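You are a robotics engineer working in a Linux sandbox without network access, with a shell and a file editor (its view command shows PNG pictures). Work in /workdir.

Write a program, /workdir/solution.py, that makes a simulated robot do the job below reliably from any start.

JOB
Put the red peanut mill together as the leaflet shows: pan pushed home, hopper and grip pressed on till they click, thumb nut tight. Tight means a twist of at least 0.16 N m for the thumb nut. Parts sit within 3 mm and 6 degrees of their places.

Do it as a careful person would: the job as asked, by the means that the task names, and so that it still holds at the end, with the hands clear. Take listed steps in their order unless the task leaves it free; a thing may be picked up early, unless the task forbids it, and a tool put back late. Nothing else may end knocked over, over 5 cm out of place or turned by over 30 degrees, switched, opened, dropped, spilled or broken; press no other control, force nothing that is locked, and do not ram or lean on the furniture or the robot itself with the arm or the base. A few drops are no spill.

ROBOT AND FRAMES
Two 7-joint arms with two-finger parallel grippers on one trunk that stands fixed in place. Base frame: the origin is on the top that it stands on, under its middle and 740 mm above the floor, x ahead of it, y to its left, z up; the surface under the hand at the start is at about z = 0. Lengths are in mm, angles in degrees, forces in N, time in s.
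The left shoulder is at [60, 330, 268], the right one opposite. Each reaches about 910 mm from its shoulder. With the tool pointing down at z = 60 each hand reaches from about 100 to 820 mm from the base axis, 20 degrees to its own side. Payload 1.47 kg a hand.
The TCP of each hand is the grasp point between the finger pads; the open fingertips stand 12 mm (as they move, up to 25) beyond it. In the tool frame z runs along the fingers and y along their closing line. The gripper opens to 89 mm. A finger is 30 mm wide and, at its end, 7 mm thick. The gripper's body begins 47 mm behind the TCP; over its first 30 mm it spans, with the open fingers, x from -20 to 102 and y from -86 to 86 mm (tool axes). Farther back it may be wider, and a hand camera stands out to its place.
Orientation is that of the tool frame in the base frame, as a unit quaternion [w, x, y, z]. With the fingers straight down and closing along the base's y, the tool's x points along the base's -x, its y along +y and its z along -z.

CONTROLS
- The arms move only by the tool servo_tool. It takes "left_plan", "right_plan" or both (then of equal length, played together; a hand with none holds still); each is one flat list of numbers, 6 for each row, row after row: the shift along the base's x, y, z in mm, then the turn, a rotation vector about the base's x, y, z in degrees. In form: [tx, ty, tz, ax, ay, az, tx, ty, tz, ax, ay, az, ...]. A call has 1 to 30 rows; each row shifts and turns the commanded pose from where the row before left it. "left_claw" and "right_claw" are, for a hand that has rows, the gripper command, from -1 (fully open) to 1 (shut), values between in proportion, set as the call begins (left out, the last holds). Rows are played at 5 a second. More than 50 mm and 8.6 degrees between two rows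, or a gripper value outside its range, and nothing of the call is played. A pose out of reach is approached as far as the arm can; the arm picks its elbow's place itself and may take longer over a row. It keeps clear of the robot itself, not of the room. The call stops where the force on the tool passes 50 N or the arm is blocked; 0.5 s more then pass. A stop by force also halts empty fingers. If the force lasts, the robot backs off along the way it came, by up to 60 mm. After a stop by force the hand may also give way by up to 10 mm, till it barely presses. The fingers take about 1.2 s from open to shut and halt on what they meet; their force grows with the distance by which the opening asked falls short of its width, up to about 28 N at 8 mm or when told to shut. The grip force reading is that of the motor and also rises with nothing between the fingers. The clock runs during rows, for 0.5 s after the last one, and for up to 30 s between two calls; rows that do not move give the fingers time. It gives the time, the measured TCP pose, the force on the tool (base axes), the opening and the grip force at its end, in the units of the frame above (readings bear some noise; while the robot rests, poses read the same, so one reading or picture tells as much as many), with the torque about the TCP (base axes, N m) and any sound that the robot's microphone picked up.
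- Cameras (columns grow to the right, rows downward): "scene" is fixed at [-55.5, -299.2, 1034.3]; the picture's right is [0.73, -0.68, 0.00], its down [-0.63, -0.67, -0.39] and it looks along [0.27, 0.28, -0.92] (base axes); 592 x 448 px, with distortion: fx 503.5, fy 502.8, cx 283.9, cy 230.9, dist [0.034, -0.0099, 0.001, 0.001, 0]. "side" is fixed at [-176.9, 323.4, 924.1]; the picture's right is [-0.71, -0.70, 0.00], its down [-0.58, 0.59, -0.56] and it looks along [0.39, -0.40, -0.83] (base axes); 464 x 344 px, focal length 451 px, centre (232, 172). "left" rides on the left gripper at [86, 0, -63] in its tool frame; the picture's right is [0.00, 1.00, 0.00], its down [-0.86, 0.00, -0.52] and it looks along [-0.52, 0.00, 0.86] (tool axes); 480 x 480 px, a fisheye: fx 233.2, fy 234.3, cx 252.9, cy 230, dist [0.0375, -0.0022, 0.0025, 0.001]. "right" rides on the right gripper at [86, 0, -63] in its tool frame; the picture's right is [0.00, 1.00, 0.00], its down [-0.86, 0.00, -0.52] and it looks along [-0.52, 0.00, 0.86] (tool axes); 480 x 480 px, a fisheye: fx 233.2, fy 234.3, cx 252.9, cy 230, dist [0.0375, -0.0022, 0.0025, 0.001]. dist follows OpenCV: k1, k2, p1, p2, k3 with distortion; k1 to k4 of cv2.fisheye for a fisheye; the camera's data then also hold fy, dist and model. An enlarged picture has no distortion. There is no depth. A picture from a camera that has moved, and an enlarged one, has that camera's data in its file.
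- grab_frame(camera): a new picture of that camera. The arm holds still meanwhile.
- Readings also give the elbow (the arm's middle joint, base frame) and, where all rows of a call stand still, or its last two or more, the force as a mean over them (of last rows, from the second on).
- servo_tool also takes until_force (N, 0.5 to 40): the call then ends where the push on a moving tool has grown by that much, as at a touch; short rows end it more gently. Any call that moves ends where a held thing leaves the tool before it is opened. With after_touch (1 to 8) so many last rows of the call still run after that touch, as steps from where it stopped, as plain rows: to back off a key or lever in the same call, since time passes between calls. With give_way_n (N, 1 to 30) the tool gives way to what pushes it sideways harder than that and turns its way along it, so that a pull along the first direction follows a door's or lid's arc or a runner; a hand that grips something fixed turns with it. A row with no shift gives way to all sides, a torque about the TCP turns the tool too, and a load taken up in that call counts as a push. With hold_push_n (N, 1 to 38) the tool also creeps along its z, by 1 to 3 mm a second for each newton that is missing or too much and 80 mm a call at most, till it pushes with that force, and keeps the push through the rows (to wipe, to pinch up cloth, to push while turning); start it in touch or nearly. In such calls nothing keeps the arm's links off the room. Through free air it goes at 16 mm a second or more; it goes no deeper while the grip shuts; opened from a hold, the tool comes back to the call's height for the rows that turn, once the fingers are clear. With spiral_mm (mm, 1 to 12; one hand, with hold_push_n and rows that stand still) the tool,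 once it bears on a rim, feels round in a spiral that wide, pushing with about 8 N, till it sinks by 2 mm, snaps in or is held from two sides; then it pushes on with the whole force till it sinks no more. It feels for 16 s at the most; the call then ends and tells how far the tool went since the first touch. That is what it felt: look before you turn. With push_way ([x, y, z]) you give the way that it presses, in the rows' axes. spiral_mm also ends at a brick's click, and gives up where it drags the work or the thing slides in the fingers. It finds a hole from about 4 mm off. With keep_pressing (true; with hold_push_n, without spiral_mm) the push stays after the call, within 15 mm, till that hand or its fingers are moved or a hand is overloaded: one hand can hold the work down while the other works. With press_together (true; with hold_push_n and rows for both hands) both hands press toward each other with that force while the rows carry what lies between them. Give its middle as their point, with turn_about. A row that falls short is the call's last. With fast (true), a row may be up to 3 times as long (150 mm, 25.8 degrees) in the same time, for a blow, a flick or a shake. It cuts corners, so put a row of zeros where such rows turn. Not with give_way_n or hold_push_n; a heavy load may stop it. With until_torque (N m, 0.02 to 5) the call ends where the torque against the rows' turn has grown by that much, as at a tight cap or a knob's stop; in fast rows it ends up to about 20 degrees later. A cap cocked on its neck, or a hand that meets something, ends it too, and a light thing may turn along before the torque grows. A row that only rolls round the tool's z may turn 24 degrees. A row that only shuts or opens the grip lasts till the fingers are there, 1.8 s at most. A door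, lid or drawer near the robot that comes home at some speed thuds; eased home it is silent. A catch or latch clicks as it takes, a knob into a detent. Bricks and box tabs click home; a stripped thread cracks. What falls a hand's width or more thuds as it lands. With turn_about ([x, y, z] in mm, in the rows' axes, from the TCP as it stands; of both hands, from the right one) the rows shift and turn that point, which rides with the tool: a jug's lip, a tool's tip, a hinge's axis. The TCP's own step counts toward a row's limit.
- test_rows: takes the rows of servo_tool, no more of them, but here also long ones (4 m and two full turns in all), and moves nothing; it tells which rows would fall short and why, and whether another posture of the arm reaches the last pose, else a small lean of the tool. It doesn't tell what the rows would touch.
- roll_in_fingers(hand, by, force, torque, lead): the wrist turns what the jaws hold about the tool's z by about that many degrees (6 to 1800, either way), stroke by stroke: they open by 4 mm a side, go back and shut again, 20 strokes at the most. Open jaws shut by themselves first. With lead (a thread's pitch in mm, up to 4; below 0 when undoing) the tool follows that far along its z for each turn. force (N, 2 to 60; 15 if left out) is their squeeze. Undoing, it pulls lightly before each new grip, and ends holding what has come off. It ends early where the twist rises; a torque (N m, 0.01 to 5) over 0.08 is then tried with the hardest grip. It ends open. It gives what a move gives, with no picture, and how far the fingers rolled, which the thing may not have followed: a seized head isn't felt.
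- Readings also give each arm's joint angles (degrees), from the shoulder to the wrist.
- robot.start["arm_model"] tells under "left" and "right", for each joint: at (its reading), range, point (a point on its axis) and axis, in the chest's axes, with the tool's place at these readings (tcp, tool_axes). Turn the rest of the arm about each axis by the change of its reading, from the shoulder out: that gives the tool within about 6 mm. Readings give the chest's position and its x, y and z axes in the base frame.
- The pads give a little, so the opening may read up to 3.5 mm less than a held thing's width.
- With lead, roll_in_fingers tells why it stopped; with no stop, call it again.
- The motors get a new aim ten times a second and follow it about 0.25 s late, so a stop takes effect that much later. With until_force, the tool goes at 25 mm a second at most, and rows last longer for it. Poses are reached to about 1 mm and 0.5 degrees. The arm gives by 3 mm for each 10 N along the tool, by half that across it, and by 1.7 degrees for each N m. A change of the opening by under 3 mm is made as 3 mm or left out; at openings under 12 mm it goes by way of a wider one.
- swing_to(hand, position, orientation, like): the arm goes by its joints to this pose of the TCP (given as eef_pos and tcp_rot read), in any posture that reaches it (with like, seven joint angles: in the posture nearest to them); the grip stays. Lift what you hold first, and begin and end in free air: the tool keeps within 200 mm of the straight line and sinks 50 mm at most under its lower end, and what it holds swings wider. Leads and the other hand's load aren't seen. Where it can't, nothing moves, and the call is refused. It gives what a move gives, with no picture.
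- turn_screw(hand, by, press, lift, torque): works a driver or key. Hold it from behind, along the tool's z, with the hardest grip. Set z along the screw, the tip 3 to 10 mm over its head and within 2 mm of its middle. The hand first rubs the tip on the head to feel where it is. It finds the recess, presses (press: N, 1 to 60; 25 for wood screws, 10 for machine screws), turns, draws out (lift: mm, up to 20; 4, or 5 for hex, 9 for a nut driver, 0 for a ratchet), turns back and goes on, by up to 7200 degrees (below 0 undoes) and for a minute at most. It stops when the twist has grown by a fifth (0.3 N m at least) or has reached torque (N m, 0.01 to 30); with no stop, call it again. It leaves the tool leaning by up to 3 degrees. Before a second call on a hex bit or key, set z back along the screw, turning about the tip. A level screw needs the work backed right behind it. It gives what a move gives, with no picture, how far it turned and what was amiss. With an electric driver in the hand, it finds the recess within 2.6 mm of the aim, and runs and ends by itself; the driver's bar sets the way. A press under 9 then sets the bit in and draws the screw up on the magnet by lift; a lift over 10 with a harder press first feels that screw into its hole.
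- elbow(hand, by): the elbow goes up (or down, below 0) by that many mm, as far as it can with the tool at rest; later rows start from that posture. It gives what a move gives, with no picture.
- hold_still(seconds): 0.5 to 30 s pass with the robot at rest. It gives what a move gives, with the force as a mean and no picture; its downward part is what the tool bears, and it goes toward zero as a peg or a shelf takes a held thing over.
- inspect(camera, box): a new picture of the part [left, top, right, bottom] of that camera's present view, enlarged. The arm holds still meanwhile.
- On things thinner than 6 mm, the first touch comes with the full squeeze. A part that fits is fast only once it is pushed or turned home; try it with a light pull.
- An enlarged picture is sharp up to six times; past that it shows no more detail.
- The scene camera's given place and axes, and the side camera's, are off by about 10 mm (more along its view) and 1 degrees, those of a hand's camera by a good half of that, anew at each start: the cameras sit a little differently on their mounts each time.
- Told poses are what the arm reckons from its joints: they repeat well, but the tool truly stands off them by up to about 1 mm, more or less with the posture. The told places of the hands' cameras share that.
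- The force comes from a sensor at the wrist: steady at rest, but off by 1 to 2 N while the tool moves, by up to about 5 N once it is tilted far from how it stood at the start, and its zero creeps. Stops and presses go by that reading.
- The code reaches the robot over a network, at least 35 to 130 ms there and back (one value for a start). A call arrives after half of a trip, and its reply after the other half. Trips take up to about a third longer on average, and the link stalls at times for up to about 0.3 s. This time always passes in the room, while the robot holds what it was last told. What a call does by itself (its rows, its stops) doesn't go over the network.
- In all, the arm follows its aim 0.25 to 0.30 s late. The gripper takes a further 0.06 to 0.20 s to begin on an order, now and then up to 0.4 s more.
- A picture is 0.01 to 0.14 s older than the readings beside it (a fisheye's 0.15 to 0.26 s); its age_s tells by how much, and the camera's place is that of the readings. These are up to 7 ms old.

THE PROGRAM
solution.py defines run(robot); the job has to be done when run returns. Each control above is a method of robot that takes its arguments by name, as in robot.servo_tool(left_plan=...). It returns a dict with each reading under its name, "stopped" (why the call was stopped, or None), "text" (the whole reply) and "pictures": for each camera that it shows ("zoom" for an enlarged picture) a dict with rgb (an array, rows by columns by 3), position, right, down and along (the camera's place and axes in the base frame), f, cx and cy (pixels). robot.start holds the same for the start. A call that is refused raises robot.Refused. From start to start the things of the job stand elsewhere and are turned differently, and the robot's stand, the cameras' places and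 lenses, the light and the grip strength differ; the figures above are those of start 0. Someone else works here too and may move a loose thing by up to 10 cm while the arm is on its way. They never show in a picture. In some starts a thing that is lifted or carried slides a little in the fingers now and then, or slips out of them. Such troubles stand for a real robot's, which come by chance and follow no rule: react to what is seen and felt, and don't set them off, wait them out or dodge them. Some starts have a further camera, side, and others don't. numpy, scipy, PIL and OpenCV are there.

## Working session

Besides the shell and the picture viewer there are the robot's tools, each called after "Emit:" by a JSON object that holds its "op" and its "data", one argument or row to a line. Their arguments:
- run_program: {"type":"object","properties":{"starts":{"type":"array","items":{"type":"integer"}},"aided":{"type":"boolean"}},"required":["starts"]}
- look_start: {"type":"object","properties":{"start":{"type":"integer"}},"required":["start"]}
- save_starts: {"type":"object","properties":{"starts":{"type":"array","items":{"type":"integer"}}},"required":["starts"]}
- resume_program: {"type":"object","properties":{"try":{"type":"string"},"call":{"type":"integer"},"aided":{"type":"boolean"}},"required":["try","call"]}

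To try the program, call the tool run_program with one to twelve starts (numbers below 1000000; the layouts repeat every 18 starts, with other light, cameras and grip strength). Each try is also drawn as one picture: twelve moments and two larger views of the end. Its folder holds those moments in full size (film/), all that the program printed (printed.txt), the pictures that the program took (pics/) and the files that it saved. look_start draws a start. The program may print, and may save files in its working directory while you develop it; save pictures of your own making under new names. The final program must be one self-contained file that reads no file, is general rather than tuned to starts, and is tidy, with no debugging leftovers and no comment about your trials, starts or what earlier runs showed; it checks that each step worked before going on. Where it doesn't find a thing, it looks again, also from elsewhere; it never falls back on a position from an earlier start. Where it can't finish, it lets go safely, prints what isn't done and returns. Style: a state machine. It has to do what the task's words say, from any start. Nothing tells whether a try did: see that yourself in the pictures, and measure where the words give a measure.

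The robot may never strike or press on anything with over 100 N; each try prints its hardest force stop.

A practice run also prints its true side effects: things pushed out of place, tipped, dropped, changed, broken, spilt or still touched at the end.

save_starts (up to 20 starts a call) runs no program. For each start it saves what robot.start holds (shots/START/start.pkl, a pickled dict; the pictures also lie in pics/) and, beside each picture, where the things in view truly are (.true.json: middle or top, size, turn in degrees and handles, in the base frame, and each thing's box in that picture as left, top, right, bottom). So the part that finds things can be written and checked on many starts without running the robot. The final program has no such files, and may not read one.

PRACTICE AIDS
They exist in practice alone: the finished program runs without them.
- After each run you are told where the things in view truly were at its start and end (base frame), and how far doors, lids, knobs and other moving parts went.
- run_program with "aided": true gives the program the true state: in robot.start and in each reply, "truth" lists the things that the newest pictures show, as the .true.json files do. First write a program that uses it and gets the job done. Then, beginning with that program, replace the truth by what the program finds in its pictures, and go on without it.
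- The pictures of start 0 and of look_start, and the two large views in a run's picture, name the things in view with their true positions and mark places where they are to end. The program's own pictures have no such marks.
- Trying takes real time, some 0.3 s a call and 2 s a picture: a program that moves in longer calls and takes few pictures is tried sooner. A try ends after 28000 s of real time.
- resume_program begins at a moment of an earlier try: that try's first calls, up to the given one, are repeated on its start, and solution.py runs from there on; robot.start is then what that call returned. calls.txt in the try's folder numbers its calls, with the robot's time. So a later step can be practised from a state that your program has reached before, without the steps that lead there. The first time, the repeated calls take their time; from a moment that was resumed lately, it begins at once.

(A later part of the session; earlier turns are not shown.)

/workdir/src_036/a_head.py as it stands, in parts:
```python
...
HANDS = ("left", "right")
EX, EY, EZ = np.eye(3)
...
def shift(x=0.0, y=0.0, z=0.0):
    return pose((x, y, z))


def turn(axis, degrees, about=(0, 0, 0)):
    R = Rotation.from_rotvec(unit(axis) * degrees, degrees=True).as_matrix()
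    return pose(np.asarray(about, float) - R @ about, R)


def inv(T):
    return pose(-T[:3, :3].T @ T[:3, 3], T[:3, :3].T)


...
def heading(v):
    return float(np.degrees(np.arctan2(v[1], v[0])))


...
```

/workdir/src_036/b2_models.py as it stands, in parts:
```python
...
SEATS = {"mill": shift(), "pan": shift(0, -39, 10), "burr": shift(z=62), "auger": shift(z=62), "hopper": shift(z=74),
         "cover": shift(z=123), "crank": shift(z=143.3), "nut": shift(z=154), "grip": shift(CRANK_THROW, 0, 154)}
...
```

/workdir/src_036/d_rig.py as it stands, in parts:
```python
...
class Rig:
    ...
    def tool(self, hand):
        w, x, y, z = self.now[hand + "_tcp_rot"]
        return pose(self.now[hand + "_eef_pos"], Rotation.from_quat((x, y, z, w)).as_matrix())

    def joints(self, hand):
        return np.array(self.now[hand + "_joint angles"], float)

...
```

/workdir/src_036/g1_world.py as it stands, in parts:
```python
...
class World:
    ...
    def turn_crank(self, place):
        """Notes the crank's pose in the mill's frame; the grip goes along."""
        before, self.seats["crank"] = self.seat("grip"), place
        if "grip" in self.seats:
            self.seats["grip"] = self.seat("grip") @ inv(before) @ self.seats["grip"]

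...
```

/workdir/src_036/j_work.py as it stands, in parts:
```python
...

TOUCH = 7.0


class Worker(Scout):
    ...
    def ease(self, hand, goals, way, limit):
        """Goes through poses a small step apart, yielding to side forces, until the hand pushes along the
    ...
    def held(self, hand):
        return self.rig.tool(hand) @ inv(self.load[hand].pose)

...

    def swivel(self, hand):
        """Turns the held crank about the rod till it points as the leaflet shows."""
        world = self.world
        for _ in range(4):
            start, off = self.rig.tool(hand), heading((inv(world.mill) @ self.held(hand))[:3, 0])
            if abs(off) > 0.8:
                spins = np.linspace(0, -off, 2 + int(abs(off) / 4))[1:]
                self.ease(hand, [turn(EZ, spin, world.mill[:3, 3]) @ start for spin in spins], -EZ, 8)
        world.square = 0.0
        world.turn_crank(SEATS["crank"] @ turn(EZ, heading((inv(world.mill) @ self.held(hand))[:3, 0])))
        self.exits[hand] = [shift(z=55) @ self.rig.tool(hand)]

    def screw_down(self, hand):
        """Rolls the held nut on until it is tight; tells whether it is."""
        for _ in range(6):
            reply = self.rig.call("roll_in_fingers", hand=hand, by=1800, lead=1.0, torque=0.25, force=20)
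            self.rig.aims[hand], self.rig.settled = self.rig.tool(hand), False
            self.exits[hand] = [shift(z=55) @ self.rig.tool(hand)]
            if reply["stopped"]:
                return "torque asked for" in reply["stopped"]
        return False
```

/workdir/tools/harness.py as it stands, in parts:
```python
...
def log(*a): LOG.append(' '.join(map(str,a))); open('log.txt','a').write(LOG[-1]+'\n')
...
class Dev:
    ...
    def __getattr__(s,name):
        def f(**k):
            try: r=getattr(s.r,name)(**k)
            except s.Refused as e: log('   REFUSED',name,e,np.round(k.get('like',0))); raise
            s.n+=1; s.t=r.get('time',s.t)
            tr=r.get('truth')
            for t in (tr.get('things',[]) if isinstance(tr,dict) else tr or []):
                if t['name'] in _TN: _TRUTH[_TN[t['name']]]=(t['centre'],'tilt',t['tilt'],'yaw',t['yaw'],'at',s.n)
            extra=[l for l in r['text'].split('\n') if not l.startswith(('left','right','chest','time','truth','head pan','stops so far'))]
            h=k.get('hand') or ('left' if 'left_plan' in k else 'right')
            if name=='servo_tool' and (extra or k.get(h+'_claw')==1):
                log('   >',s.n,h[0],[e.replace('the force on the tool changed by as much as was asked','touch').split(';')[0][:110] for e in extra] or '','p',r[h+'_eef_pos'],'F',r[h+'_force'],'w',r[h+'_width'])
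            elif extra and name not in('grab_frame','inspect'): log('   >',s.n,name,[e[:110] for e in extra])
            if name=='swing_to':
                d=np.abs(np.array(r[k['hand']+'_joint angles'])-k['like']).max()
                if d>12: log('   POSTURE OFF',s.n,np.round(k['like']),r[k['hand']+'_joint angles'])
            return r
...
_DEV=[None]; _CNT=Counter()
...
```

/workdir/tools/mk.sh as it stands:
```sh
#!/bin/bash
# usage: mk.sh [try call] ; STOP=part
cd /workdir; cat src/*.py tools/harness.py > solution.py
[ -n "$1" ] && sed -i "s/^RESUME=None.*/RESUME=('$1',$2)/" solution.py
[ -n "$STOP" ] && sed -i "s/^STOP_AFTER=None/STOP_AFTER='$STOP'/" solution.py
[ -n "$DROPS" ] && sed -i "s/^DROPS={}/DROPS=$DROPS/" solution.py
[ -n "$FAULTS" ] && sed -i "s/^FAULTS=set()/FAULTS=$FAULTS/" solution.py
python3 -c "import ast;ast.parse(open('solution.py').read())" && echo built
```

```bash
cd /workdir; for s in 62 65 66 68 64 67; do echo "== $s"; grep -E "snap|click|torque|thud|REFUSED|POSTURE|verify [0-9]+|PRINT|^end" runs/036_start$s/log.txt | cut -c1-170; done
```

```text
== 62
   verify 172 pan [0.53, 0.53] w0.43 n274 [ 0.8 -1.   0. ] [ 0.3  0.1 -0.1] [0.55/484 [-0.  -0.1  0.6]] [0.55/540 [-0.2  0.5  0.3]]
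   verify 188 pan [0.53] w0.37 n222 [ 0.6 -1.7  0. ] [-0.1  0.  -0.2] [0.57/325 [ 0.4 -0.5  1.2]]
   verify 226 burr [0.51, 0.55] w0.50 n812 [ 0.1 -0.4  0.7] [ 0.2 -0.1 -0.2] [0.41/572 [ 0.4  0.5 -0.4]] [0.45/515 [-0.2 -0.9 -0.4]]
   POSTURE OFF 242 [ 60.  -2.  -7. 112.  -0.  70.  -7.] [48.4, -2.5, 4.5, 112.0, 0.3, 70.4, -6.9]
  PRINT auger, insert: it has shifted in the fingers
  PRINT auger, carry: it has shifted in the fingers
   verify 347 auger [0.48, 0.55] w0.45 n180 [0.  1.  0.1] [ 0.4 -0.2 -0. ] [0.45/859 [0.1 0.3 0.7]] [0.48/743 [0.3 0.1 0.4]]
   verify 385 hopper [0.71, 0.62] w0.63 n521 [-0.1  0.1  1.6] [ 0.2  0.  -0. ] [0.40/534 [-0.1 -0.9  0.4]] [0.43/365 [ 0.6 -0.7  0.7]]
   > 398 l ['heard: snap'] p [339.8, 37.8, 159.9] F [-3.7, 1.5, 18.1] w 50.0
   verify 403 hopper [0.78] w0.76 n269 [-0.1 -0.1  0.2] [ 0.   0.1 -0. ] [0.46/563 [0.4 0.  0.9]]
   verify 442 cover [0.54, 0.57] w0.52 n603 [-0.  -0.1  0.6] [-0.5 -0.4 -0. ] [0.49/542 [-0.3  0.4  1.2]] [0.51/466 [ 0.3 -0.3  1. ]]
   POSTURE OFF 464 [ 60.  -1.  -7. 119.  -0.  61.  31.] [48.2, -0.4, 4.4, 119.0, 0.2, 61.5, 30.6]
   verify 505 crank [0.49, 0.57] w0.46 n672 [-0.4  0.   0.2] [-0.9  3.3  2. ] [0.46/536 [0.8 0.7 2. ]] [0.51/537 [-0.   0.3  0.8]]
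   > 570 roll_in_fingers ['fingers rolled: 363.0', 'strokes: 5', 'stopped: the twist at the wrist rose to the torque asked for']
   verify 575 nut [0.67, 0.62] w0.59 n362 [-0.1  0.2  0.2] [ 0.5 -0.1  0. ] [0.46/1016 [-0.   0.9  1.9]] [0.51/797 [0.1 0.8 0.7]]
   verify 615 grip [0.46, 0.48] w0.39 n345 [-0.2  0.4  1.1] [ 0.1 -0.9 -0.1] [0.58/389 [ 2.1 -0.7  0.4]] [0.51/790 [-0.9  0.5 -0. ]]
   > 633 r ['heard: snap'] p [264.1, 59.1, 216.3] F [-4.1, -0.8, 15.2] w 0.0
   verify 637 grip [0.47] w0.41 n202 [-0.4 -0.  -0.2] [-0.9  0.2  0. ] [0.48/1027 [-0.2  0.1  1.9]]
   verify 647 pan [0.35, 0.53] w0.41 n383 [ 0.3 -0.7  0. ] [-0.5  0.2 -0.4] [0.59/583 [-0.4  0.2  0.4]] [0.52/952 [-1.1  0.   1. ]]
  PRINT The mill is assembled.
end 649 sim 1104.7 real 1094 {'auger': 2} mill [340.1  39.7   8. ] 164.9
== 65
   POSTURE OFF 100 [ 31.   2. -12. 126. -14.  69. -34.] [18.6, 1.9, 0.4, 125.9, -14.5, 68.7, -33.4]
   verify 151 pan [0.63, 0.59] w0.53 n455 [  0.1 -19.1   0.1] [-0.  -0.  -0.2] [0.61/481 [0.3 0.6 1.2]] [0.56/445 [-0.7 -0.4 -0.6]]
   verify 166 pan [0.6] w0.47 n228 [ 0.1 -0.7  0. ] [ 0.4 -0.1  0. ] [0.63/381 [-0.7  0.3  0.9]]
   verify 203 burr [0.62, 0.52] w0.52 n802 [-0.  -0.5  0.5] [ 0.1 -0.   0.1] [0.48/569 [-1.1 -0.9 -0.9]] [0.54/534 [0.4 0.7 0.5]]
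  PRINT auger, pick: the auger isn't in the left hand
   > 216 l ['heard: thud'] p [262.5, -172.3, 219.1] F [-0.3, 0.1, -0.5] w 32.8
   verify 279 auger [0.52, 0.45] w0.32 n173 [ 0.  -0.3 -0.2] [-0.4 -0.4  0. ] [0.48/820 [-0.3  0.5  0.1]] [0.52/614 [-0.1 -0.9 -0.1]]
   verify 320 hopper [0.7, 0.75] w0.71 n533 [-0.2  0.1  1.4] [ 0.1  0.1 -0. ] [0.45/444 [0.2 0.5 0. ]] [0.47/512 [-0.4 -0.9  0.1]]
   > 336 l ['heard: snap'] p [225.9, -62.2, 161.0] F [-1.7, 4.8, 22.2] w 43.6
   verify 341 hopper [0.78] w0.76 n271 [-0.4  0.3  1.3] [-0.  0. -0.] [0.46/567 [-0.5  1.5 -0.3]]
  PRINT cover, pick: the cover isn't where it was
   verify 408 cover [0.58, 0.49] w0.47 n604 [ 0.3 -0.8  0.8] [ 0.3 -0.   0. ] [0.52/529 [-0.1 -0.8  1.2]] [0.48/471 [ 1.1  0.9 -2.1]]
   REFUSED swing_to it found no way there; nothing moved [  81.   15.   -2.  110.   11.   57. -105.]
   REFUSED swing_to it found no way there; nothing moved [ 84.   9.   1. 121.  10.  44. -71.]
   REFUSED swing_to it found no way there; nothing moved [ 82.  15.  -3. 110.  12.  57.  74.]
   REFUSED swing_to it found no way there; nothing moved [ 83.   9.   2. 121.  10.  44. 109.]
   REFUSED swing_to it found no way there; nothing moved [  85.   31.  -15.  100. -125.  -64.   71.]
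   REFUSED swing_to it found no way there; nothing moved [ 100.   25.  -32.   94. -138.  -55.   95.]
   REFUSED swing_to it found no way there; nothing moved [  93.   26.  -24.   99. -137.  -48.   91.]
   REFUSED swing_to it found no way there; nothing moved [  69.  -30.  -28.  124. -102.   -0.   93.]
   REFUSED swing_to it found no way there; nothing moved [ 71. -16.   4. 136. -23.  80. 134.]
   REFUSED swing_to it found no way there; nothing moved [ 71. -16.   4. 136. -23.  80. 134.]
   REFUSED swing_to it found no way there; nothing moved [ 55.  -8. -11. 129. -74.  23. 102.]
   REFUSED swing_to it found no way there; nothing moved [ 55.  -8. -11. 129. -74.  23. 102.]
   REFUSED swing_to it found no way there; nothing moved [ 45.  -8.  -8. 130. -53.  23. -42.]
   REFUSED swing_to it found no way there; nothing moved [ 45.  -8.  -8. 130. -53.  23. -42.]
   REFUSED swing_to it found no way there; nothing moved [ 63.   3. -11. 115. -72.  27. 100.]
   REFUSED swing_to it found no way there; nothing moved [ 65.  -2. -12. 124. -79.  14.  85.]
   REFUSED swing_to it found no way there; nothing moved [ 65.  -2. -12. 124. -79.  14.  85.]
   REFUSED swing_to it found no way there; nothing moved [ 51.   2.  -5. 117. -53.  25. -39.]
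   REFUSED swing_to it found no way there; nothing moved [ 51.   2.  -5. 117. -53.  25. -39.]
   REFUSED swing_to it found no way there; nothing moved [ 52.  -4.  -5. 126. -46.  12. -23.]
   REFUSED swing_to it found no way there; nothing moved [ 52.  -4.  -5. 126. -46.  12. -23.]
   REFUSED swing_to it found no way there; nothing moved [ 53. -14.  -9. 139. -85.   8.  83.]
   REFUSED swing_to it found no way there; nothing moved [ 40. -12.   3. 119. -92.  -6.  97.]
   REFUSED swing_to it found no way there; nothing moved [ 41. -12.   3. 119. -92.  -6.  97.]
   REFUSED swing_to it found no way there; nothing moved [ 31. -27.   7. 145. -82.  -0.  57.]
   REFUSED swing_to it found no way there; nothing moved [ 63. -31.   5. 135. -30.  -1. -27.]
   REFUSED swing_to it found no way there; nothing moved [ 27. -11.  10. 134. -15.   5. -42.]
   REFUSED swing_to it found no way there; nothing moved [ 26. -11.  10. 134. -15.   5. -42.]
   REFUSED swing_to it found no way there; nothing moved [ 76.  10. -17. 124. -37.  30.  75.]
   REFUSED swing_to it found no way there; nothing moved [ 76.  10. -17. 124. -37.  30.  75.]
   REFUSED swing_to it found no way there; nothing moved [ 65.  13.  -7. 116.  -3.  36.  14.]
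   REFUSED swing_to it found no way there; nothing moved [ 65.  13.  -7. 116.  -3.  36.  14.]
   REFUSED swing_to it found no way there; nothing moved [ 71.  13. -14. 115. -10.  42.  50.]
   REFUSED swing_to it found no way there; nothing moved [ 71.  13. -14. 115. -10.  42.  50.]
   REFUSED swing_to it found no way there; nothing moved [ 50.  10.   7. 124.  -3.  25. -13.]
   REFUSED swing_to it found no way there; nothing moved [ 62.  13.  -5. 116.   9.  37. -24.]
   REFUSED swing_to it found no way there; nothing moved [ 55.  13.   2. 114.  15.  44. -58.]
   REFUSED swing_to it found no way there; nothing moved [ 60.   8.  -2. 131.   7.  11.  -8.]
   REFUSED swing_to it found no way there; nothing moved [ 60.   8.  -2. 131.   7.  11.  -8.]
   REFUSED swing_to it found no way there; nothing moved [ 41.  19.  10. 101. -30.  53. -73.]
   verify 543 crank [0.59, 0.59] w0.54 n683 [-0.4  0.9  0. ] [ 1.9  3.7 -2. ] [0.54/681 [-1.2 -0.6  1.7]] [0.47/760 [ 1.7  0.7 -0.1]]
   > 571 roll_in_fingers ['fingers rolled: 325.0', 'strokes: 4', 'stopped: the twist at the wrist rose to the torque asked for']
   verify 576 nut [0.73, 0.68] w0.67 n364 [ 0.   0.6 -0.3] [ 1.2  0.  -0. ] [0.53/939 [-0.4 -1.8  2.7]] [0.54/797 [ 1.1  1.5 -0.4]]
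   verify 625 grip [0.36, 0.46] w0.35 n329 [ 0.2 -0.4  1.2] [ 0.4 -0.8 -0.4] [0.63/477 [-1.5  0.  -0. ]] [0.45/588 [ 0.5 -0.   0.8]]
   > 642 l ['heard: snap'] p [158.4, -22.0, 217.1] F [-5.2, 3.2, 14.7] w 0.0
   verify 646 grip [0.52] w0.47 n207 [0.1 0.1 0.2] [ 0.1 -0.1 -0. ] [0.49/838 [-1.8  1.6  1. ]]
   POSTURE OFF 651 [ 74.  -0.  -6. 119. -11.  80. -28.] [55.9, 0.0, 12.6, 118.4, -10.7, 79.8, -27.9]
   verify 653 pan [0.42, 0.41] w0.35 n404 [ 0.1 -0.2  0.2] [-0.5 -0.1  0.7] [0.60/677 [-2.4 -1.2  0.4]] [0.58/707 [-3.1 -0.5  0.3]]
  PRINT The mill is assembled.
end 656 sim 1196.1 real 1120 {'auger': 1, 'cover': 1} mill [224.5 -61.5   8. ] 151.8
== 66
   verify 188 pan [0.69, 0.54] w0.51 n438 [  0.5 -18.7  -0.1] [ 0.4  0.  -0.1] [0.59/485 [-0.4 -0.5  0.6]] [0.55/529 [0.3 0.8 0.3]]
   verify 204 pan [0.65] w0.64 n226 [ 0.6 -0.5 -0. ] [ 0.5 -0.  -0. ] [0.60/279 [-0.3 -0.7  0.6]]
   verify 244 burr [0.64, 0.66] w0.59 n746 [-0.2  0.4  0.4] [-0.1 -0.2  0.1] [0.52/399 [-0.1  0.3 -0.2]] [0.53/354 [ 0.6  0.  -0.3]]
   verify 291 auger [0.34, 0.39] w0.29 n203 [ 0.4  0.5 -0.1] [ 0.6 -0.   0. ] [0.45/684 [-0.1  1.5 -0.1]] [0.50/632 [ 0.2 -2.1 -0.4]]
   verify 329 hopper [0.77, 0.76] w0.73 n521 [0.  0.4 1.7] [ 0. -0.  0.] [0.49/511 [ 0.4 -0.8  0.5]] [0.47/394 [-0.1  0.2 -0.5]]
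   > 342 l ['heard: snap'] p [246.5, -114.5, 162.8] F [-2.5, 2.9, 19.2] w 41.2
   verify 347 hopper [0.8] w0.78 n268 [ 0.2 -0.   0.9] [0.1 0.1 0. ] [0.45/538 [ 0.2 -0.4  0.2]]
   verify 386 cover [0.61, 0.6] w0.55 n611 [ 0.1 -0.   0.7] [-0.1  0.4  0. ] [0.52/534 [-0.5  0.3  0.6]] [0.51/511 [-0.4  0.9 -0.3]]
   POSTURE OFF 400 [ 25.   0. -10. 111.   2.  73. -89.] [-2.2, 0.6, 18.0, 111.2, 1.5, 73.0, -89.1]
   verify 441 crank [0.63, 0.54] w0.50 n656 [-0.5  0.1  0.2] [ 0.2  3.9 -2.6] [0.52/665 [-0.2  0.3  0.8]] [0.51/714 [-0.2 -0.1  0.1]]
   > 470 roll_in_fingers ['fingers rolled: 363.0', 'strokes: 5', 'stopped: the twist at the wrist rose to the torque asked for']
   verify 475 nut [0.64, 0.6] w0.55 n364 [ 0.2 -0.  -0.1] [-0.4  0.9 -0. ] [0.54/902 [0.5 0.2 1.6]] [0.49/738 [ 0.   0.6 -0.1]]
   verify 517 grip [0.64, 0.75] w0.59 n212 [0.3 0.1 0.8] [ 0.1 -0.3 -0.1] [0.60/316 [-0.   1.9  0.2]] [0.64/458 [0.8 0.4 1.1]]
   > 535 l ['heard: snap'] p [248.0, -193.0, 217.4] F [-1.2, -1.8, 18.2] w 0.0
   verify 539 grip [0.43] w0.40 n204 [ 0.6 -0.1  1.1] [ 0.  -0.5 -0. ] [0.52/930 [ 0.6 -0.5  0.8]]
   verify 548 pan [0.45, 0.48] w0.43 n428 [ 0.3 -0.4 -0. ] [ 0.3  0.3 -0.1] [0.53/708 [-0.5  0.6  0.4]] [0.52/739 [ 0.7 -0.4  1.1]]
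  PRINT The mill is assembled.
end 550 sim 1036.2 real 945 {} mill [ 246.6 -112.4    8. ] -86.8
== 68
   POSTURE OFF 102 [ 62.  -2.  -7. 127.  -9.  74. -21.] [49.3, -1.7, 5.4, 126.6, -9.0, 74.4, -21.6]
   verify 159 pan [0.67, 0.6] w0.59 n630 [ -0.2 -58.8   0.1] [-0.2 -0.2  0.3] [0.67/218 [ 0.2 -0.8  0.5]] [0.53/259 [ 0.1 -0.3  0.9]]
   verify 177 pan [0.38] w0.32 n226 [ 0.1 -0.6 -0. ] [-0.2 -0.1  0.5] [0.51/531 [-0.7  0.2  0.7]]
   verify 214 burr [0.47, 0.56] w0.44 n793 [-0.2 -0.1  0.5] [ 0.2  0.  -0.1] [0.43/528 [ 0.5  0.4 -0.6]] [0.51/395 [-0.1 -0.4 -0.1]]
   verify 259 auger [0.59, 0.44] w0.34 n175 [0.3 0.6 0.1] [ 0.3 -0.5  0. ] [0.52/791 [-0.3 -0.7  0.5]] [0.48/652 [-0.4  0.1  0.3]]
   verify 297 hopper [0.81, 0.65] w0.66 n527 [0.1 0.3 1.7] [0.3 0.  0. ] [0.44/572 [-0.5 -0.5  0.1]] [0.42/515 [-0.3  0.1  0.6]]
   > 313 r ['heard: snap'] p [367.9, -57.0, 160.1] F [-1.8, -1.8, 21.7] w 45.6
   verify 318 hopper [0.69] w0.64 n270 [0.2 0.3 0.1] [0.1 0.1 0. ] [0.42/609 [-0.7  0.4  0.6]]
   verify 358 cover [0.6, 0.54] w0.53 n602 [-0.1  0.   0.6] [ 0.1 -0.6  0. ] [0.52/607 [-0.2 -0.7  0.4]] [0.47/520 [-0.6 -0.1  0.9]]
   verify 418 crank [0.59, 0.58] w0.54 n671 [-0.1  0.2 -0.2] [ 0.2  3.6 -2.1] [0.61/535 [0.5 0.3 1. ]] [0.57/409 [-0.1 -0.9  2. ]]
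   POSTURE OFF 420 [ 10.   1. -15. 123.  14.  71. -89.] [27.0, 0.6, -32.0, 123.2, 14.5, 70.5, -88.8]
   > 451 roll_in_fingers ['fingers rolled: 363.0', 'strokes: 5', 'stopped: the twist at the wrist rose to the torque asked for']
   verify 456 nut [0.59, 0.68] w0.58 n363 [-0.1 -0.  -0.5] [0.7 1.3 0. ] [0.47/1012 [-0.9  0.1  1.6]] [0.51/702 [ 0.1 -1.8  0.5]]
   verify 498 grip [0.55, 0.47] w0.40 n410 [ 0.1 -0.2  1.4] [ 0.5 -0.5 -0.2] [0.56/532 [-0.   0.1  1. ]] [0.55/749 [ 0.8 -0.2  0.3]]
   > 513 l ['heard: snap'] p [350.5, 18.6, 217.0] F [-0.8, 6.0, 15.4] w 0.0
   verify 517 grip [0.52] w0.42 n204 [ 0.  -0.1 -0.2] [ 0.5 -0.2 -0. ] [0.50/756 [ 0.4 -0.2  0.6]]
   verify 526 pan [0.46, 0.52] w0.42 n426 [ 0.  -1.2  0.5] [ 0.1 -0.1 -0.4] [0.49/539 [-0.6  1.   0.8]] [0.46/966 [-0.5  1.2  1. ]]
  PRINT The mill is assembled.
end 529 sim 989.6 real 961 {} mill [366.  -57.4   8. ] 103.4
== 64
  PRINT pan, pick: the pan isn't where it was
   verify 179 pan [0.68, 0.56] w0.49 n538 [ -0.7 -39.4   0.2] [ 0.1 -0.  -0.6] [0.56/376 [0.6 0.8 0.8]] [0.61/459 [-0.8  1.1  0.7]]
   verify 191 pan [0.0] w0.00 n0 [  0. -15.   0.] [0. 0. 0.] [0.63/173 [ 0.7 -0.5  0.7]]
   verify 201 pan [0.45, 0.49] w0.39 n542 [ -0.3 -16.4   0.3] [ 0.1 -0.1  0.4] [0.49/502 [-0.7 -0.5  1.1]] [0.57/539 [-0.5  0.5  0.6]]
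   verify 217 pan [0.48] w0.46 n222 [-0.3 -0.3 -0.1] [ 0.5  0.  -0.1] [0.46/527 [ 1.3 -0.2  1.5]]
  PRINT burr, pick: the burr isn't in the right hand
   verify 283 burr [0.46, 0.57] w0.50 n811 [-0.3  0.4  0.5] [ 0.  -0.2 -0.5] [0.46/419 [-0.  -0.4  0.2]] [0.53/668 [-0.3  0.3  0.2]]
   verify 326 auger [0.31, 0.53] w0.42 n124 [ 0.8  0.3 -1.7] [ 0.4 -0.4 -0. ] [0.37/30 [-0.7 -0.3 -0.1]] [0.50/832 [-0.7 -0.2  0.8]]
   verify 366 hopper [0.72, 0.71] w0.67 n526 [-0.3  0.4  1.9] [0.2 0.1 0. ] [0.44/551 [ 0.6 -0.2  0.5]] [0.48/394 [-1.  0. -0.]]
   > 380 r ['heard: snap'] p [263.1, 14.9, 161.2] F [-0.4, -1.5, 16.8] w 44.1
   verify 385 hopper [0.73] w0.70 n269 [-0.2  0.6  1. ] [ 0.2  0.  -0. ] [0.44/556 [1.  0.1 0. ]]
   > 397 l ['heard: thud', 'stopped in row 3 (left hand): the held thing left the tool'] p [367.9, 341.7, 131.9] F [-0.5, -0.4, -0.2] w 14.7
  PRINT cover, pick: the cover isn't in the left hand
   verify 450 cover [0.63, 0.59] w0.53 n610 [-0.2  0.   0.8] [-0.2  0.9 -0. ] [0.51/530 [-0.9  0.5  0.8]] [0.47/536 [0.2 0.5 0.2]]
   > 469 swing_to ['heard: thud', 'stopped (left hand): the held thing left the tool; the commanded pose is now the measured one']
   POSTURE OFF 469 [ 63. -18.  -6. 136.  -2.  61.  -3.] [71.3, 5.3, -7.9, 116.8, -0.3, 57.8, -88.0]
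  PRINT crank, carry: the left arm's swing was cut short: stopped (left hand): the held thing left the tool; the commanded pose is now the measured one
   verify 536 crank [0.52, 0.51] w0.47 n676 [-0.1  0.1  0.2] [-1.4  3.8  1.8] [0.50/679 [-0.6  1.2  2. ]] [0.45/672 [0.5 0.  0.8]]
   > 565 roll_in_fingers ['fingers rolled: 362.0', 'strokes: 5', 'stopped: the twist at the wrist rose to the torque asked for']
   verify 570 nut [0.52, 0.51] w0.42 n364 [ 0.2 -0.1 -0.2] [ 0.  1. -0.] [0.52/944 [0.  0.5 2.2]] [0.46/731 [0.6 0.4 0.9]]
   verify 610 grip [0.49, 0.47] w0.44 n408 [0.3 0.6 1. ] [-0.8 -0.6  0. ] [0.43/508 [0.3 0.5 0.5]] [0.44/1130 [-1.6  1.7  1.2]]
   > 626 l ['heard: snap'] p [263.6, -66.2, 217.8] F [-0.8, -1.3, 15.8] w 0.0
   verify 630 grip [0.45] w0.41 n200 [0.8 0.6 1.4] [-0.2 -0.7  0. ] [0.53/991 [-0.9  0.4  1.5]]
   verify 636 pan [0.48, 0.42] w0.42 n383 [-0.3 -0.3  0.2] [0.1 0.  0. ] [0.51/755 [-1.5 -0.3  2. ]] [0.55/747 [-1.8  1.2  1.3]]
  PRINT The mill is assembled.
end 639 sim 1169.3 real 1113 {'pan': 1, 'burr': 1, 'cover': 1, 'crank': 1} mill [262.1  14.5   8. ] -91.9
== 67
   verify 167 pan [0.7, 0.58] w0.53 n574 [  0.8 -39.1   0.2] [ 0.1 -0.1  0.4] [0.53/347 [0.9 0.3 1. ]] [0.61/331 [1.5 0.  0.1]]
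   verify 181 pan [0.47] w0.43 n229 [ 0.1 -0.6 -0.1] [ 0.4 -0.  -0.3] [0.49/526 [-0.   0.7  0.6]]
   verify 232 burr [0.64, 0.52] w0.52 n803 [-0.1  0.7  0.4] [ 0.  -0.1  0.2] [0.57/375 [ 0.3  0.4 -0.2]] [0.55/617 [-0.1 -0.3  0.7]]
   verify 277 auger [0.47, 0.48] w0.40 n175 [ 0.3 -0.3  0.3] [-0.1 -0.7 -0. ] [0.52/823 [0.  0.4 0.5]] [0.52/646 [0.6 0.9 0.3]]
   verify 314 hopper [0.71, 0.73] w0.65 n521 [0.4 0.6 1.8] [ 0.2  0.1 -0. ] [0.45/505 [ 0.7 -0.7  0.5]] [0.50/381 [-0.5  0.2  0.5]]
   > 327 l ['heard: snap'] p [299.9, 29.1, 161.2] F [-2.6, 3.5, 18.3] w 46.0
   verify 332 hopper [0.72] w0.70 n269 [0.2 0.2 0.7] [ 0.2  0.2 -0. ] [0.47/575 [ 0.7 -0.3  0.6]]
   verify 379 cover [0.51, 0.6] w0.49 n607 [ 0.1 -0.1  0.8] [-0.1  0.5 -0. ] [0.51/574 [ 0.2 -0.   0.7]] [0.55/534 [-0.4  0.1  0.6]]
   verify 432 crank [0.54, 0.62] w0.51 n673 [-0.6  0.2 -0.2] [-1.6  3.8  2. ] [0.52/671 [-0.6 -0.2  2.1]] [0.55/712 [-0.6  0.3  1.2]]
   > 463 roll_in_fingers ['fingers rolled: 206.0', 'strokes: 4', 'stopped: the twist at the wrist rose to the torque asked for']
   verify 468 nut [0.72, 0.57] w0.60 n364 [ 0.5  0.2 -0.3] [ 0.1 -0.4  0. ] [0.53/998 [-0.9  0.8  1.7]] [0.46/804 [0.5 1.  0.9]]
   verify 513 grip [0.43, 0.44] w0.34 n368 [0.1 0.1 0.8] [ 0.  -0.1 -0.2] [0.51/479 [ 0.3 -0.2  0.8]] [0.54/832 [-0.9  0.1  0.1]]
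   > 529 l ['heard: snap'] p [299.2, -50.2, 217.0] F [-2.5, -1.5, 17.0] w 0.0
   verify 533 grip [0.4] w0.36 n202 [0.6 0.2 1. ] [ 0.5 -0.7 -0. ] [0.52/993 [-0.  -0.2  0.8]]
   verify 540 pan [0.34, 0.51] w0.35 n391 [-0.1 -0.6 -0.1] [ 0.1  0.2 -0.7] [0.50/636 [-0.9 -1.1  1. ]] [0.51/848 [-0.  -0.8  1.2]]
  PRINT The mill is assembled.
end 542 sim 991.5 real 982 {} mill [299.8  28.7   8. ] -94.0
```

View /workdir/runs/036_start64/film.png

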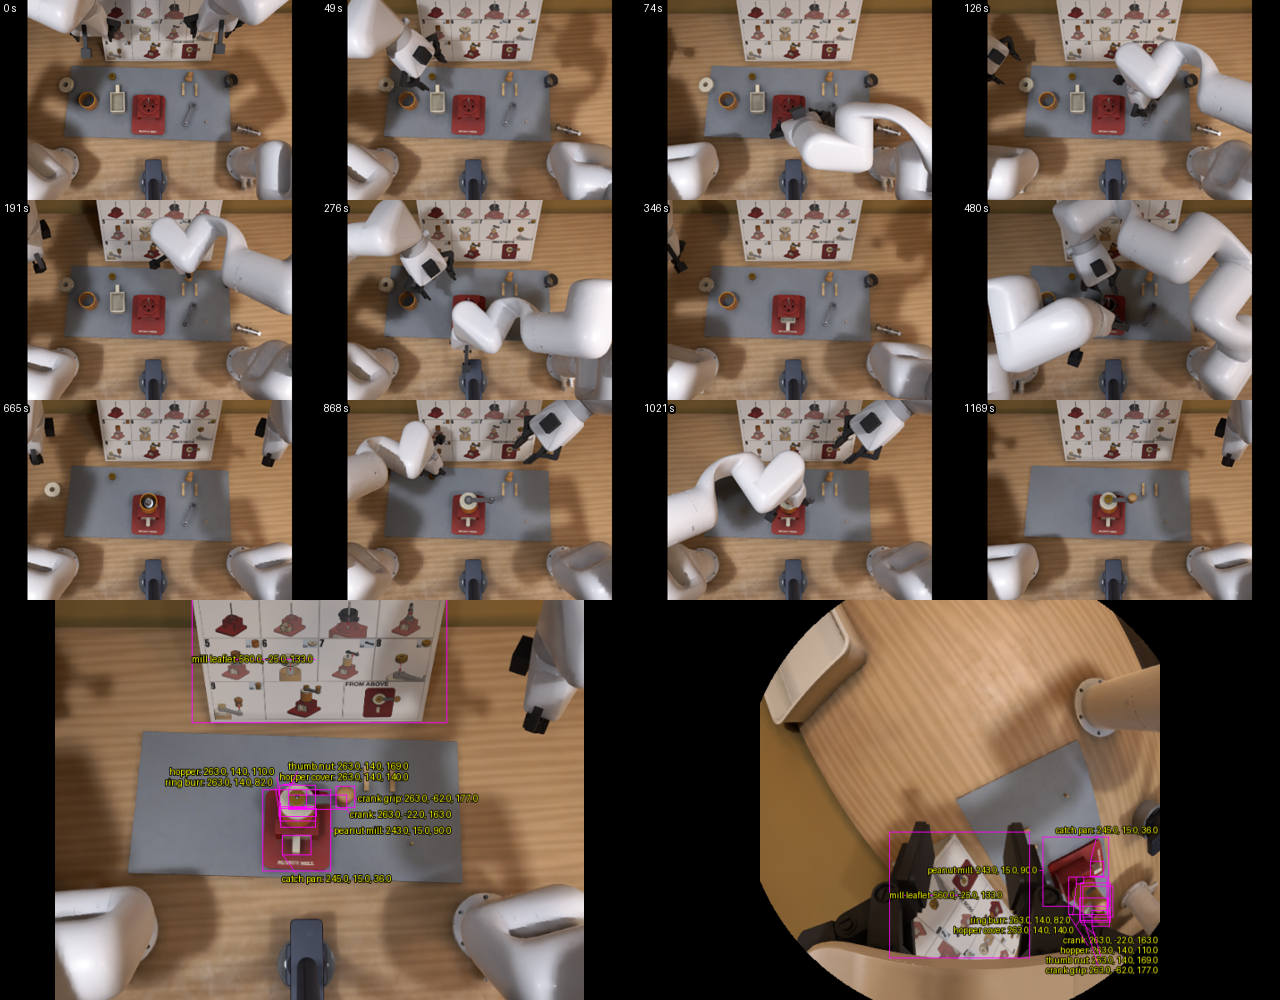

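```bash
cd /workdir; for d in runs/036_start* runs/035_start4[4-7] runs/028_start* runs/026_start*; do echo "$(basename $d) $(grep -E '^   square' $d/log.txt | tail -1) $(grep -E 'verify [0-9]+ crank' $d/log.txt | head -1| cut -c1-90) || $(grep -E '^   crank ' $d/log.txt | tail -1| cut -c1-90)"; done; sed -n '/^4[01][0-9] crank/,/verify 543/p' runs/036_start65/log.txt | grep -v REFUSED | cut -c1-200
```

```text
036_start62    square 22.4    verify 505 crank [0.49, 0.57] w0.46 n672 [-0.4  0.   0.2] [-0.9  3.3  2. ] [0.46/536 [0 ||    crank [0.6, 0.58] n223 [-0.1 -0.3  0.2] [0.  2.7 2.2]
036_start64    square 15.8    verify 536 crank [0.52, 0.51] w0.47 n676 [-0.1  0.1  0.2] [-1.4  3.8  1.8] [0.50/679 [- ||    crank [0.5, 0.53] n429 [-0.2  0.5  0.2] [-0.1  3.3  1.4]
036_start65    square -23.2    verify 543 crank [0.59, 0.59] w0.54 n683 [-0.4  0.9  0. ] [ 1.9  3.7 -2. ] [0.54/681 [- ||    crank [0.68, 0.62] n243 [-0.4  0.6  0.2] [ 0.5  3.1 -2.4]
036_start66    square -5.8    verify 441 crank [0.63, 0.54] w0.50 n656 [-0.5  0.1  0.2] [ 0.2  3.9 -2.6] [0.52/665 [- ||    crank [0.66, 0.61] n344 [-0.4  0.   0.3] [-0.   3.2 -2.3]
036_start67    square 24.5    verify 432 crank [0.54, 0.62] w0.51 n673 [-0.6  0.2 -0.2] [-1.6  3.8  2. ] [0.52/671 [- ||    crank [0.68, 0.58] n168 [0.  0.3 0.5] [-0.5  3.   2.5]
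036_start68    square -37.5    verify 418 crank [0.59, 0.58] w0.54 n671 [-0.1  0.2 -0.2] [ 0.2  3.6 -2.1] [0.61/535 [0 ||    crank [0.61, 0.5] n317 [-0.4  0.2  0.3] [-1.3  3.2 -2.5]
035_start44    square -38.1    verify 467 crank [0.6, 0.58] w0.52 n675 [ 0.2 -0.2  0.5] [ 0.2  3.8 -0.5] [0.55/536 [0. ||    crank [0.59, 0.55] n205 [ 0.6 -0.2  0. ] [ 0.7  2.4 -1. ]
035_start45    square -29.1    verify 453 crank [0.49, 0.57] w0.49 n680 [-0.2  0.5  0.5] [-0.2  4.  -1.7] [0.48/679 [  ||    crank [0.6, 0.58] n275 [-0.1 -0.3  1. ] [-1.7  2.3  0.9]
035_start46    square 22.5    verify 541 crank [0.53, 0.53] w0.49 n675 [-0.3  0.1  0.2] [-1.7  3.8  1.9] [0.53/682 [0 ||    crank [0.64, 0.55] n160 [-0.1  0.4  0.6] [-0.4  3.1  0.7]
035_start47    square 23.0    verify 575 crank [0.61, 0.55] w0.50 n472 [ 0.  -0.7  0.5] [0.1 3.9 0.1] [0.53/642 [-0.7 ||    crank [0.66] n172 [-0.   0.1  0.1] [ 0.1  2.8 -1.4]
028_start19    square -30.8    verify 405 crank [0.55, 0.53] n644 [-0.4  0.   0.2] [ 1.   3.4 -2. ] [0.56/599 [0.3 0.2 ||    crank [0.66, 0.59] n293 [-0.6  0.3  0.4] [ 2.1  3.3 -2.7]
028_start26    square -37.3    verify 526 crank [0.5, 0.47] n680 [-0.2 -0.2  0.2] [ 0.3  3.6 -1.8] [0.55/586 [ 0.2 -0. ||    crank [0.58, 0.55] n181 [ 0.3 -0.2  0.2] [ 0.5  3.  -1.5]
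028_start30    square -29.4    verify 562 crank [0.63, 0.59] n570 [0.5 0.2 0. ] [ 1.8  3.5 -0. ] [0.58/645 [-0.3  0.1  ||    crank [0.69, 0.61] n355 [-0.1  0.2  0.4] [-0.3  2.9 -0.3]
028_start34   || 
026_start26    square -37.0    verify 482 crank [0.5, 0.57] n688 [ 0.1 -0.3  0.2] [ 0.3  3.7 -1.1] [0.56/514 [ 1.6 -0. || 
026_start27    square -43.3    verify 431 crank [0.6, 0.67] n581 [-0.3 -0.1  0.4] [-0.4  3.7 -2. ] [0.58/691 [-0.3  0. ||    crank [0.57, 0.57] n404 [ 0.  -0.   0.3] [-0.4  2.4 -1.9]
026_start33    square 10.2    verify 397 crank [0.51, 0.61] n670 [-0.9  0.1 -0.2] [-0.5  3.9  2.1] [0.49/694 [-0.7 -0 ||    crank [0.64, 0.54] n286 [-0.9  1.5  0.4] [4.5 4.4 1.4]
026_start34   || 
408 crank gauge (sim 658, real 621)
   gauge 415 square [0.74, 0.63] w0.61 n493 [-0.1  0.5  0.6] [-0.  -0.1  6.8] 
   square -23.2
415 crank pick (sim 667, real 627)
   begin right cost 12.0 w29 yaw 0 lean -30 at [ 0.3  0.  29.6] q [49, -14, -3, 153, -162, -60, 33]
   confirm 438 crank [0.68] w0.64 n393 [-0.8  0.4 -0.2] [-0.3  0.9  0.1] 
   confirm 441 crank [0.58] w0.57 n297 [-0.2  0.3  0. ] [ 0.1  0.2 -0. ] 
   > 443 r  p [86.6, -188.4, 31.9] F [-1.3, -0.4, 0.8] w 28.4
445 crank carry (sim 726, real 671)
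447 crank set_down (sim 730, real 676)
   begin right cost 6.2 to [   4.3 -186.    22.2] tilt 15 q [46, 42, 3, 68, 23, 108, -147]
   measure 473 crank [0.55, 0.38] w0.44 n358 [0.2 0.4 2. ] [ 0.8 -0.6  1. ] 
   ease 480 -12.0:0.2 -7.6:0.5 -5.6:0.2 -4.6:0.3/F2,1 -2.1:1.0 0.1:0.1
   examine 492 crank [0.62, 0.71] w0.56 n728 [340.6 116.6  21.7] tilt 0 yaw 15 
492 crank gauge (sim 808, real 756)
   gauge 500 square [0.63, 0.75] w0.65 n454 [-0.6  0.8  0.4] [ -0.    0.1 -23.2] 
   square -23.2
500 crank pick (sim 822, real 765)
   begin right cost 2.3 w29 yaw 165 lean 0 at [ 0.  -0.  26.5] q [67, 10, -7, 116, 2, 54, 60]
   confirm 503 crank [0.62] w0.57 n364 [-1.   1.7  0.1] [ 0.3 -0.1 -0.5] 
   confirm 506 crank [0.58] w0.54 n355 [-0.2 -0.5  0. ] [0.3 0.1 0. ] 
   > 508 r  p [306.6, 105.6, 34.7] F [-1.0, 0.1, 0.7] w 28.8
510 crank carry (sim 843, real 780)
   begin right cost 0.3 to [  0.    0.  143.3] tilt 0 q [63, -30, -4, 146, -2, 64, -53]
   measure 515 crank [0.61, 0.53] w0.53 n649 [-0.8 -0.7 -0.2] [-0.4  0.1  0.5] [0.47/650 [-0.6 -0.6  0.9]] [0.45/1163 [ 2.   0.9 -0.1]]
515 crank insert (sim 849, real 788)
   measure 519 crank [0.61, 0.55] w0.56 n618 [-0.2 -0.4  0.4] [0.2 0.1 0.1] [0.45/628 [-1.6 -0.5  0.2]] [0.50/567 [ 1.3  1.  -0.6]]
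   ease 532 -23.9:0.5 -22.1:0.6 -20.8:0.4 -17.6:0.6 -16.0:0.3 -14.3:0.4 -11.6:0.5 -9.8:0.2 -6.3:0.1 -4.0:0.1 -1.5:0.1 -1.3:0.4/F2,1
   ease 538 0.0:0.6/F1,3 0.0:0.5 0.0:0.5 0.1:0.5/F0,2 0.1:0.5 0.0:0.4/F1,1
540 crank verify (sim 875, real 816)
   verify 543 crank [0.59, 0.59] w0.54 n683 [-0.4  0.9  0. ] [ 1.9  3.7 -2. ] [0.54/681 [-1.2 -0.6  1.7]] [0.47/760 [ 1.7  0.7 -0.1]]
```

```bash
cd /workdir; python3 - <<'EOF'
p='src/j_work.py'; s=open(p).read()
old=s[s.index("    def swivel(self, hand):"):s.index("    def screw_down")]
new='''    def swivel(self, hand):
        """Turns the held crank about the rod till it points as the leaflet shows, and on by its play."""
        def pointing():
            return heading((inv(world.mill) @ self.held(hand))[:3, 0])

        world = self.world
        aim = -np.clip(pointing(), -CRANK_PLAY, CRANK_PLAY)
        for _ in range(4):
            start, off = self.rig.tool(hand), pointing() - aim
            if abs(off) > 0.8:
                spins = np.linspace(0, -off, 2 + int(abs(off) / 4))[1:]
                self.ease(hand, [turn(EZ, spin, world.mill[:3, 3]) @ start for spin in spins], -EZ, 8)
        world.square = 0.0
        world.turn_crank(SEATS["crank"] @ turn(EZ, pointing() - aim))
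        self.exits[hand] = [shift(z=55) @ self.rig.tool(hand)]

'''
s=s.replace(old,new).replace("TOUCH = 7.0\n","TOUCH = 7.0\nCRANK_PLAY = 1.8\n")
open(p,'w').write(s)
p='tools/harness.py'; s=open(p).read()
s=s.replace("log('   REFUSED',name,e,np.round(k.get('like',0))); raise","log('   REFUSED',name,str(e)[:30],k.get('hand'),np.round(k.get('like',0)).astype(int).tolist(),'from',[np.round(_DEV[0].rig.joints(h)).astype(int).tolist() for h in HANDS]); raise")
open(p,'w').write(s)
EOF
tools/mk.sh
```

```text
built
```

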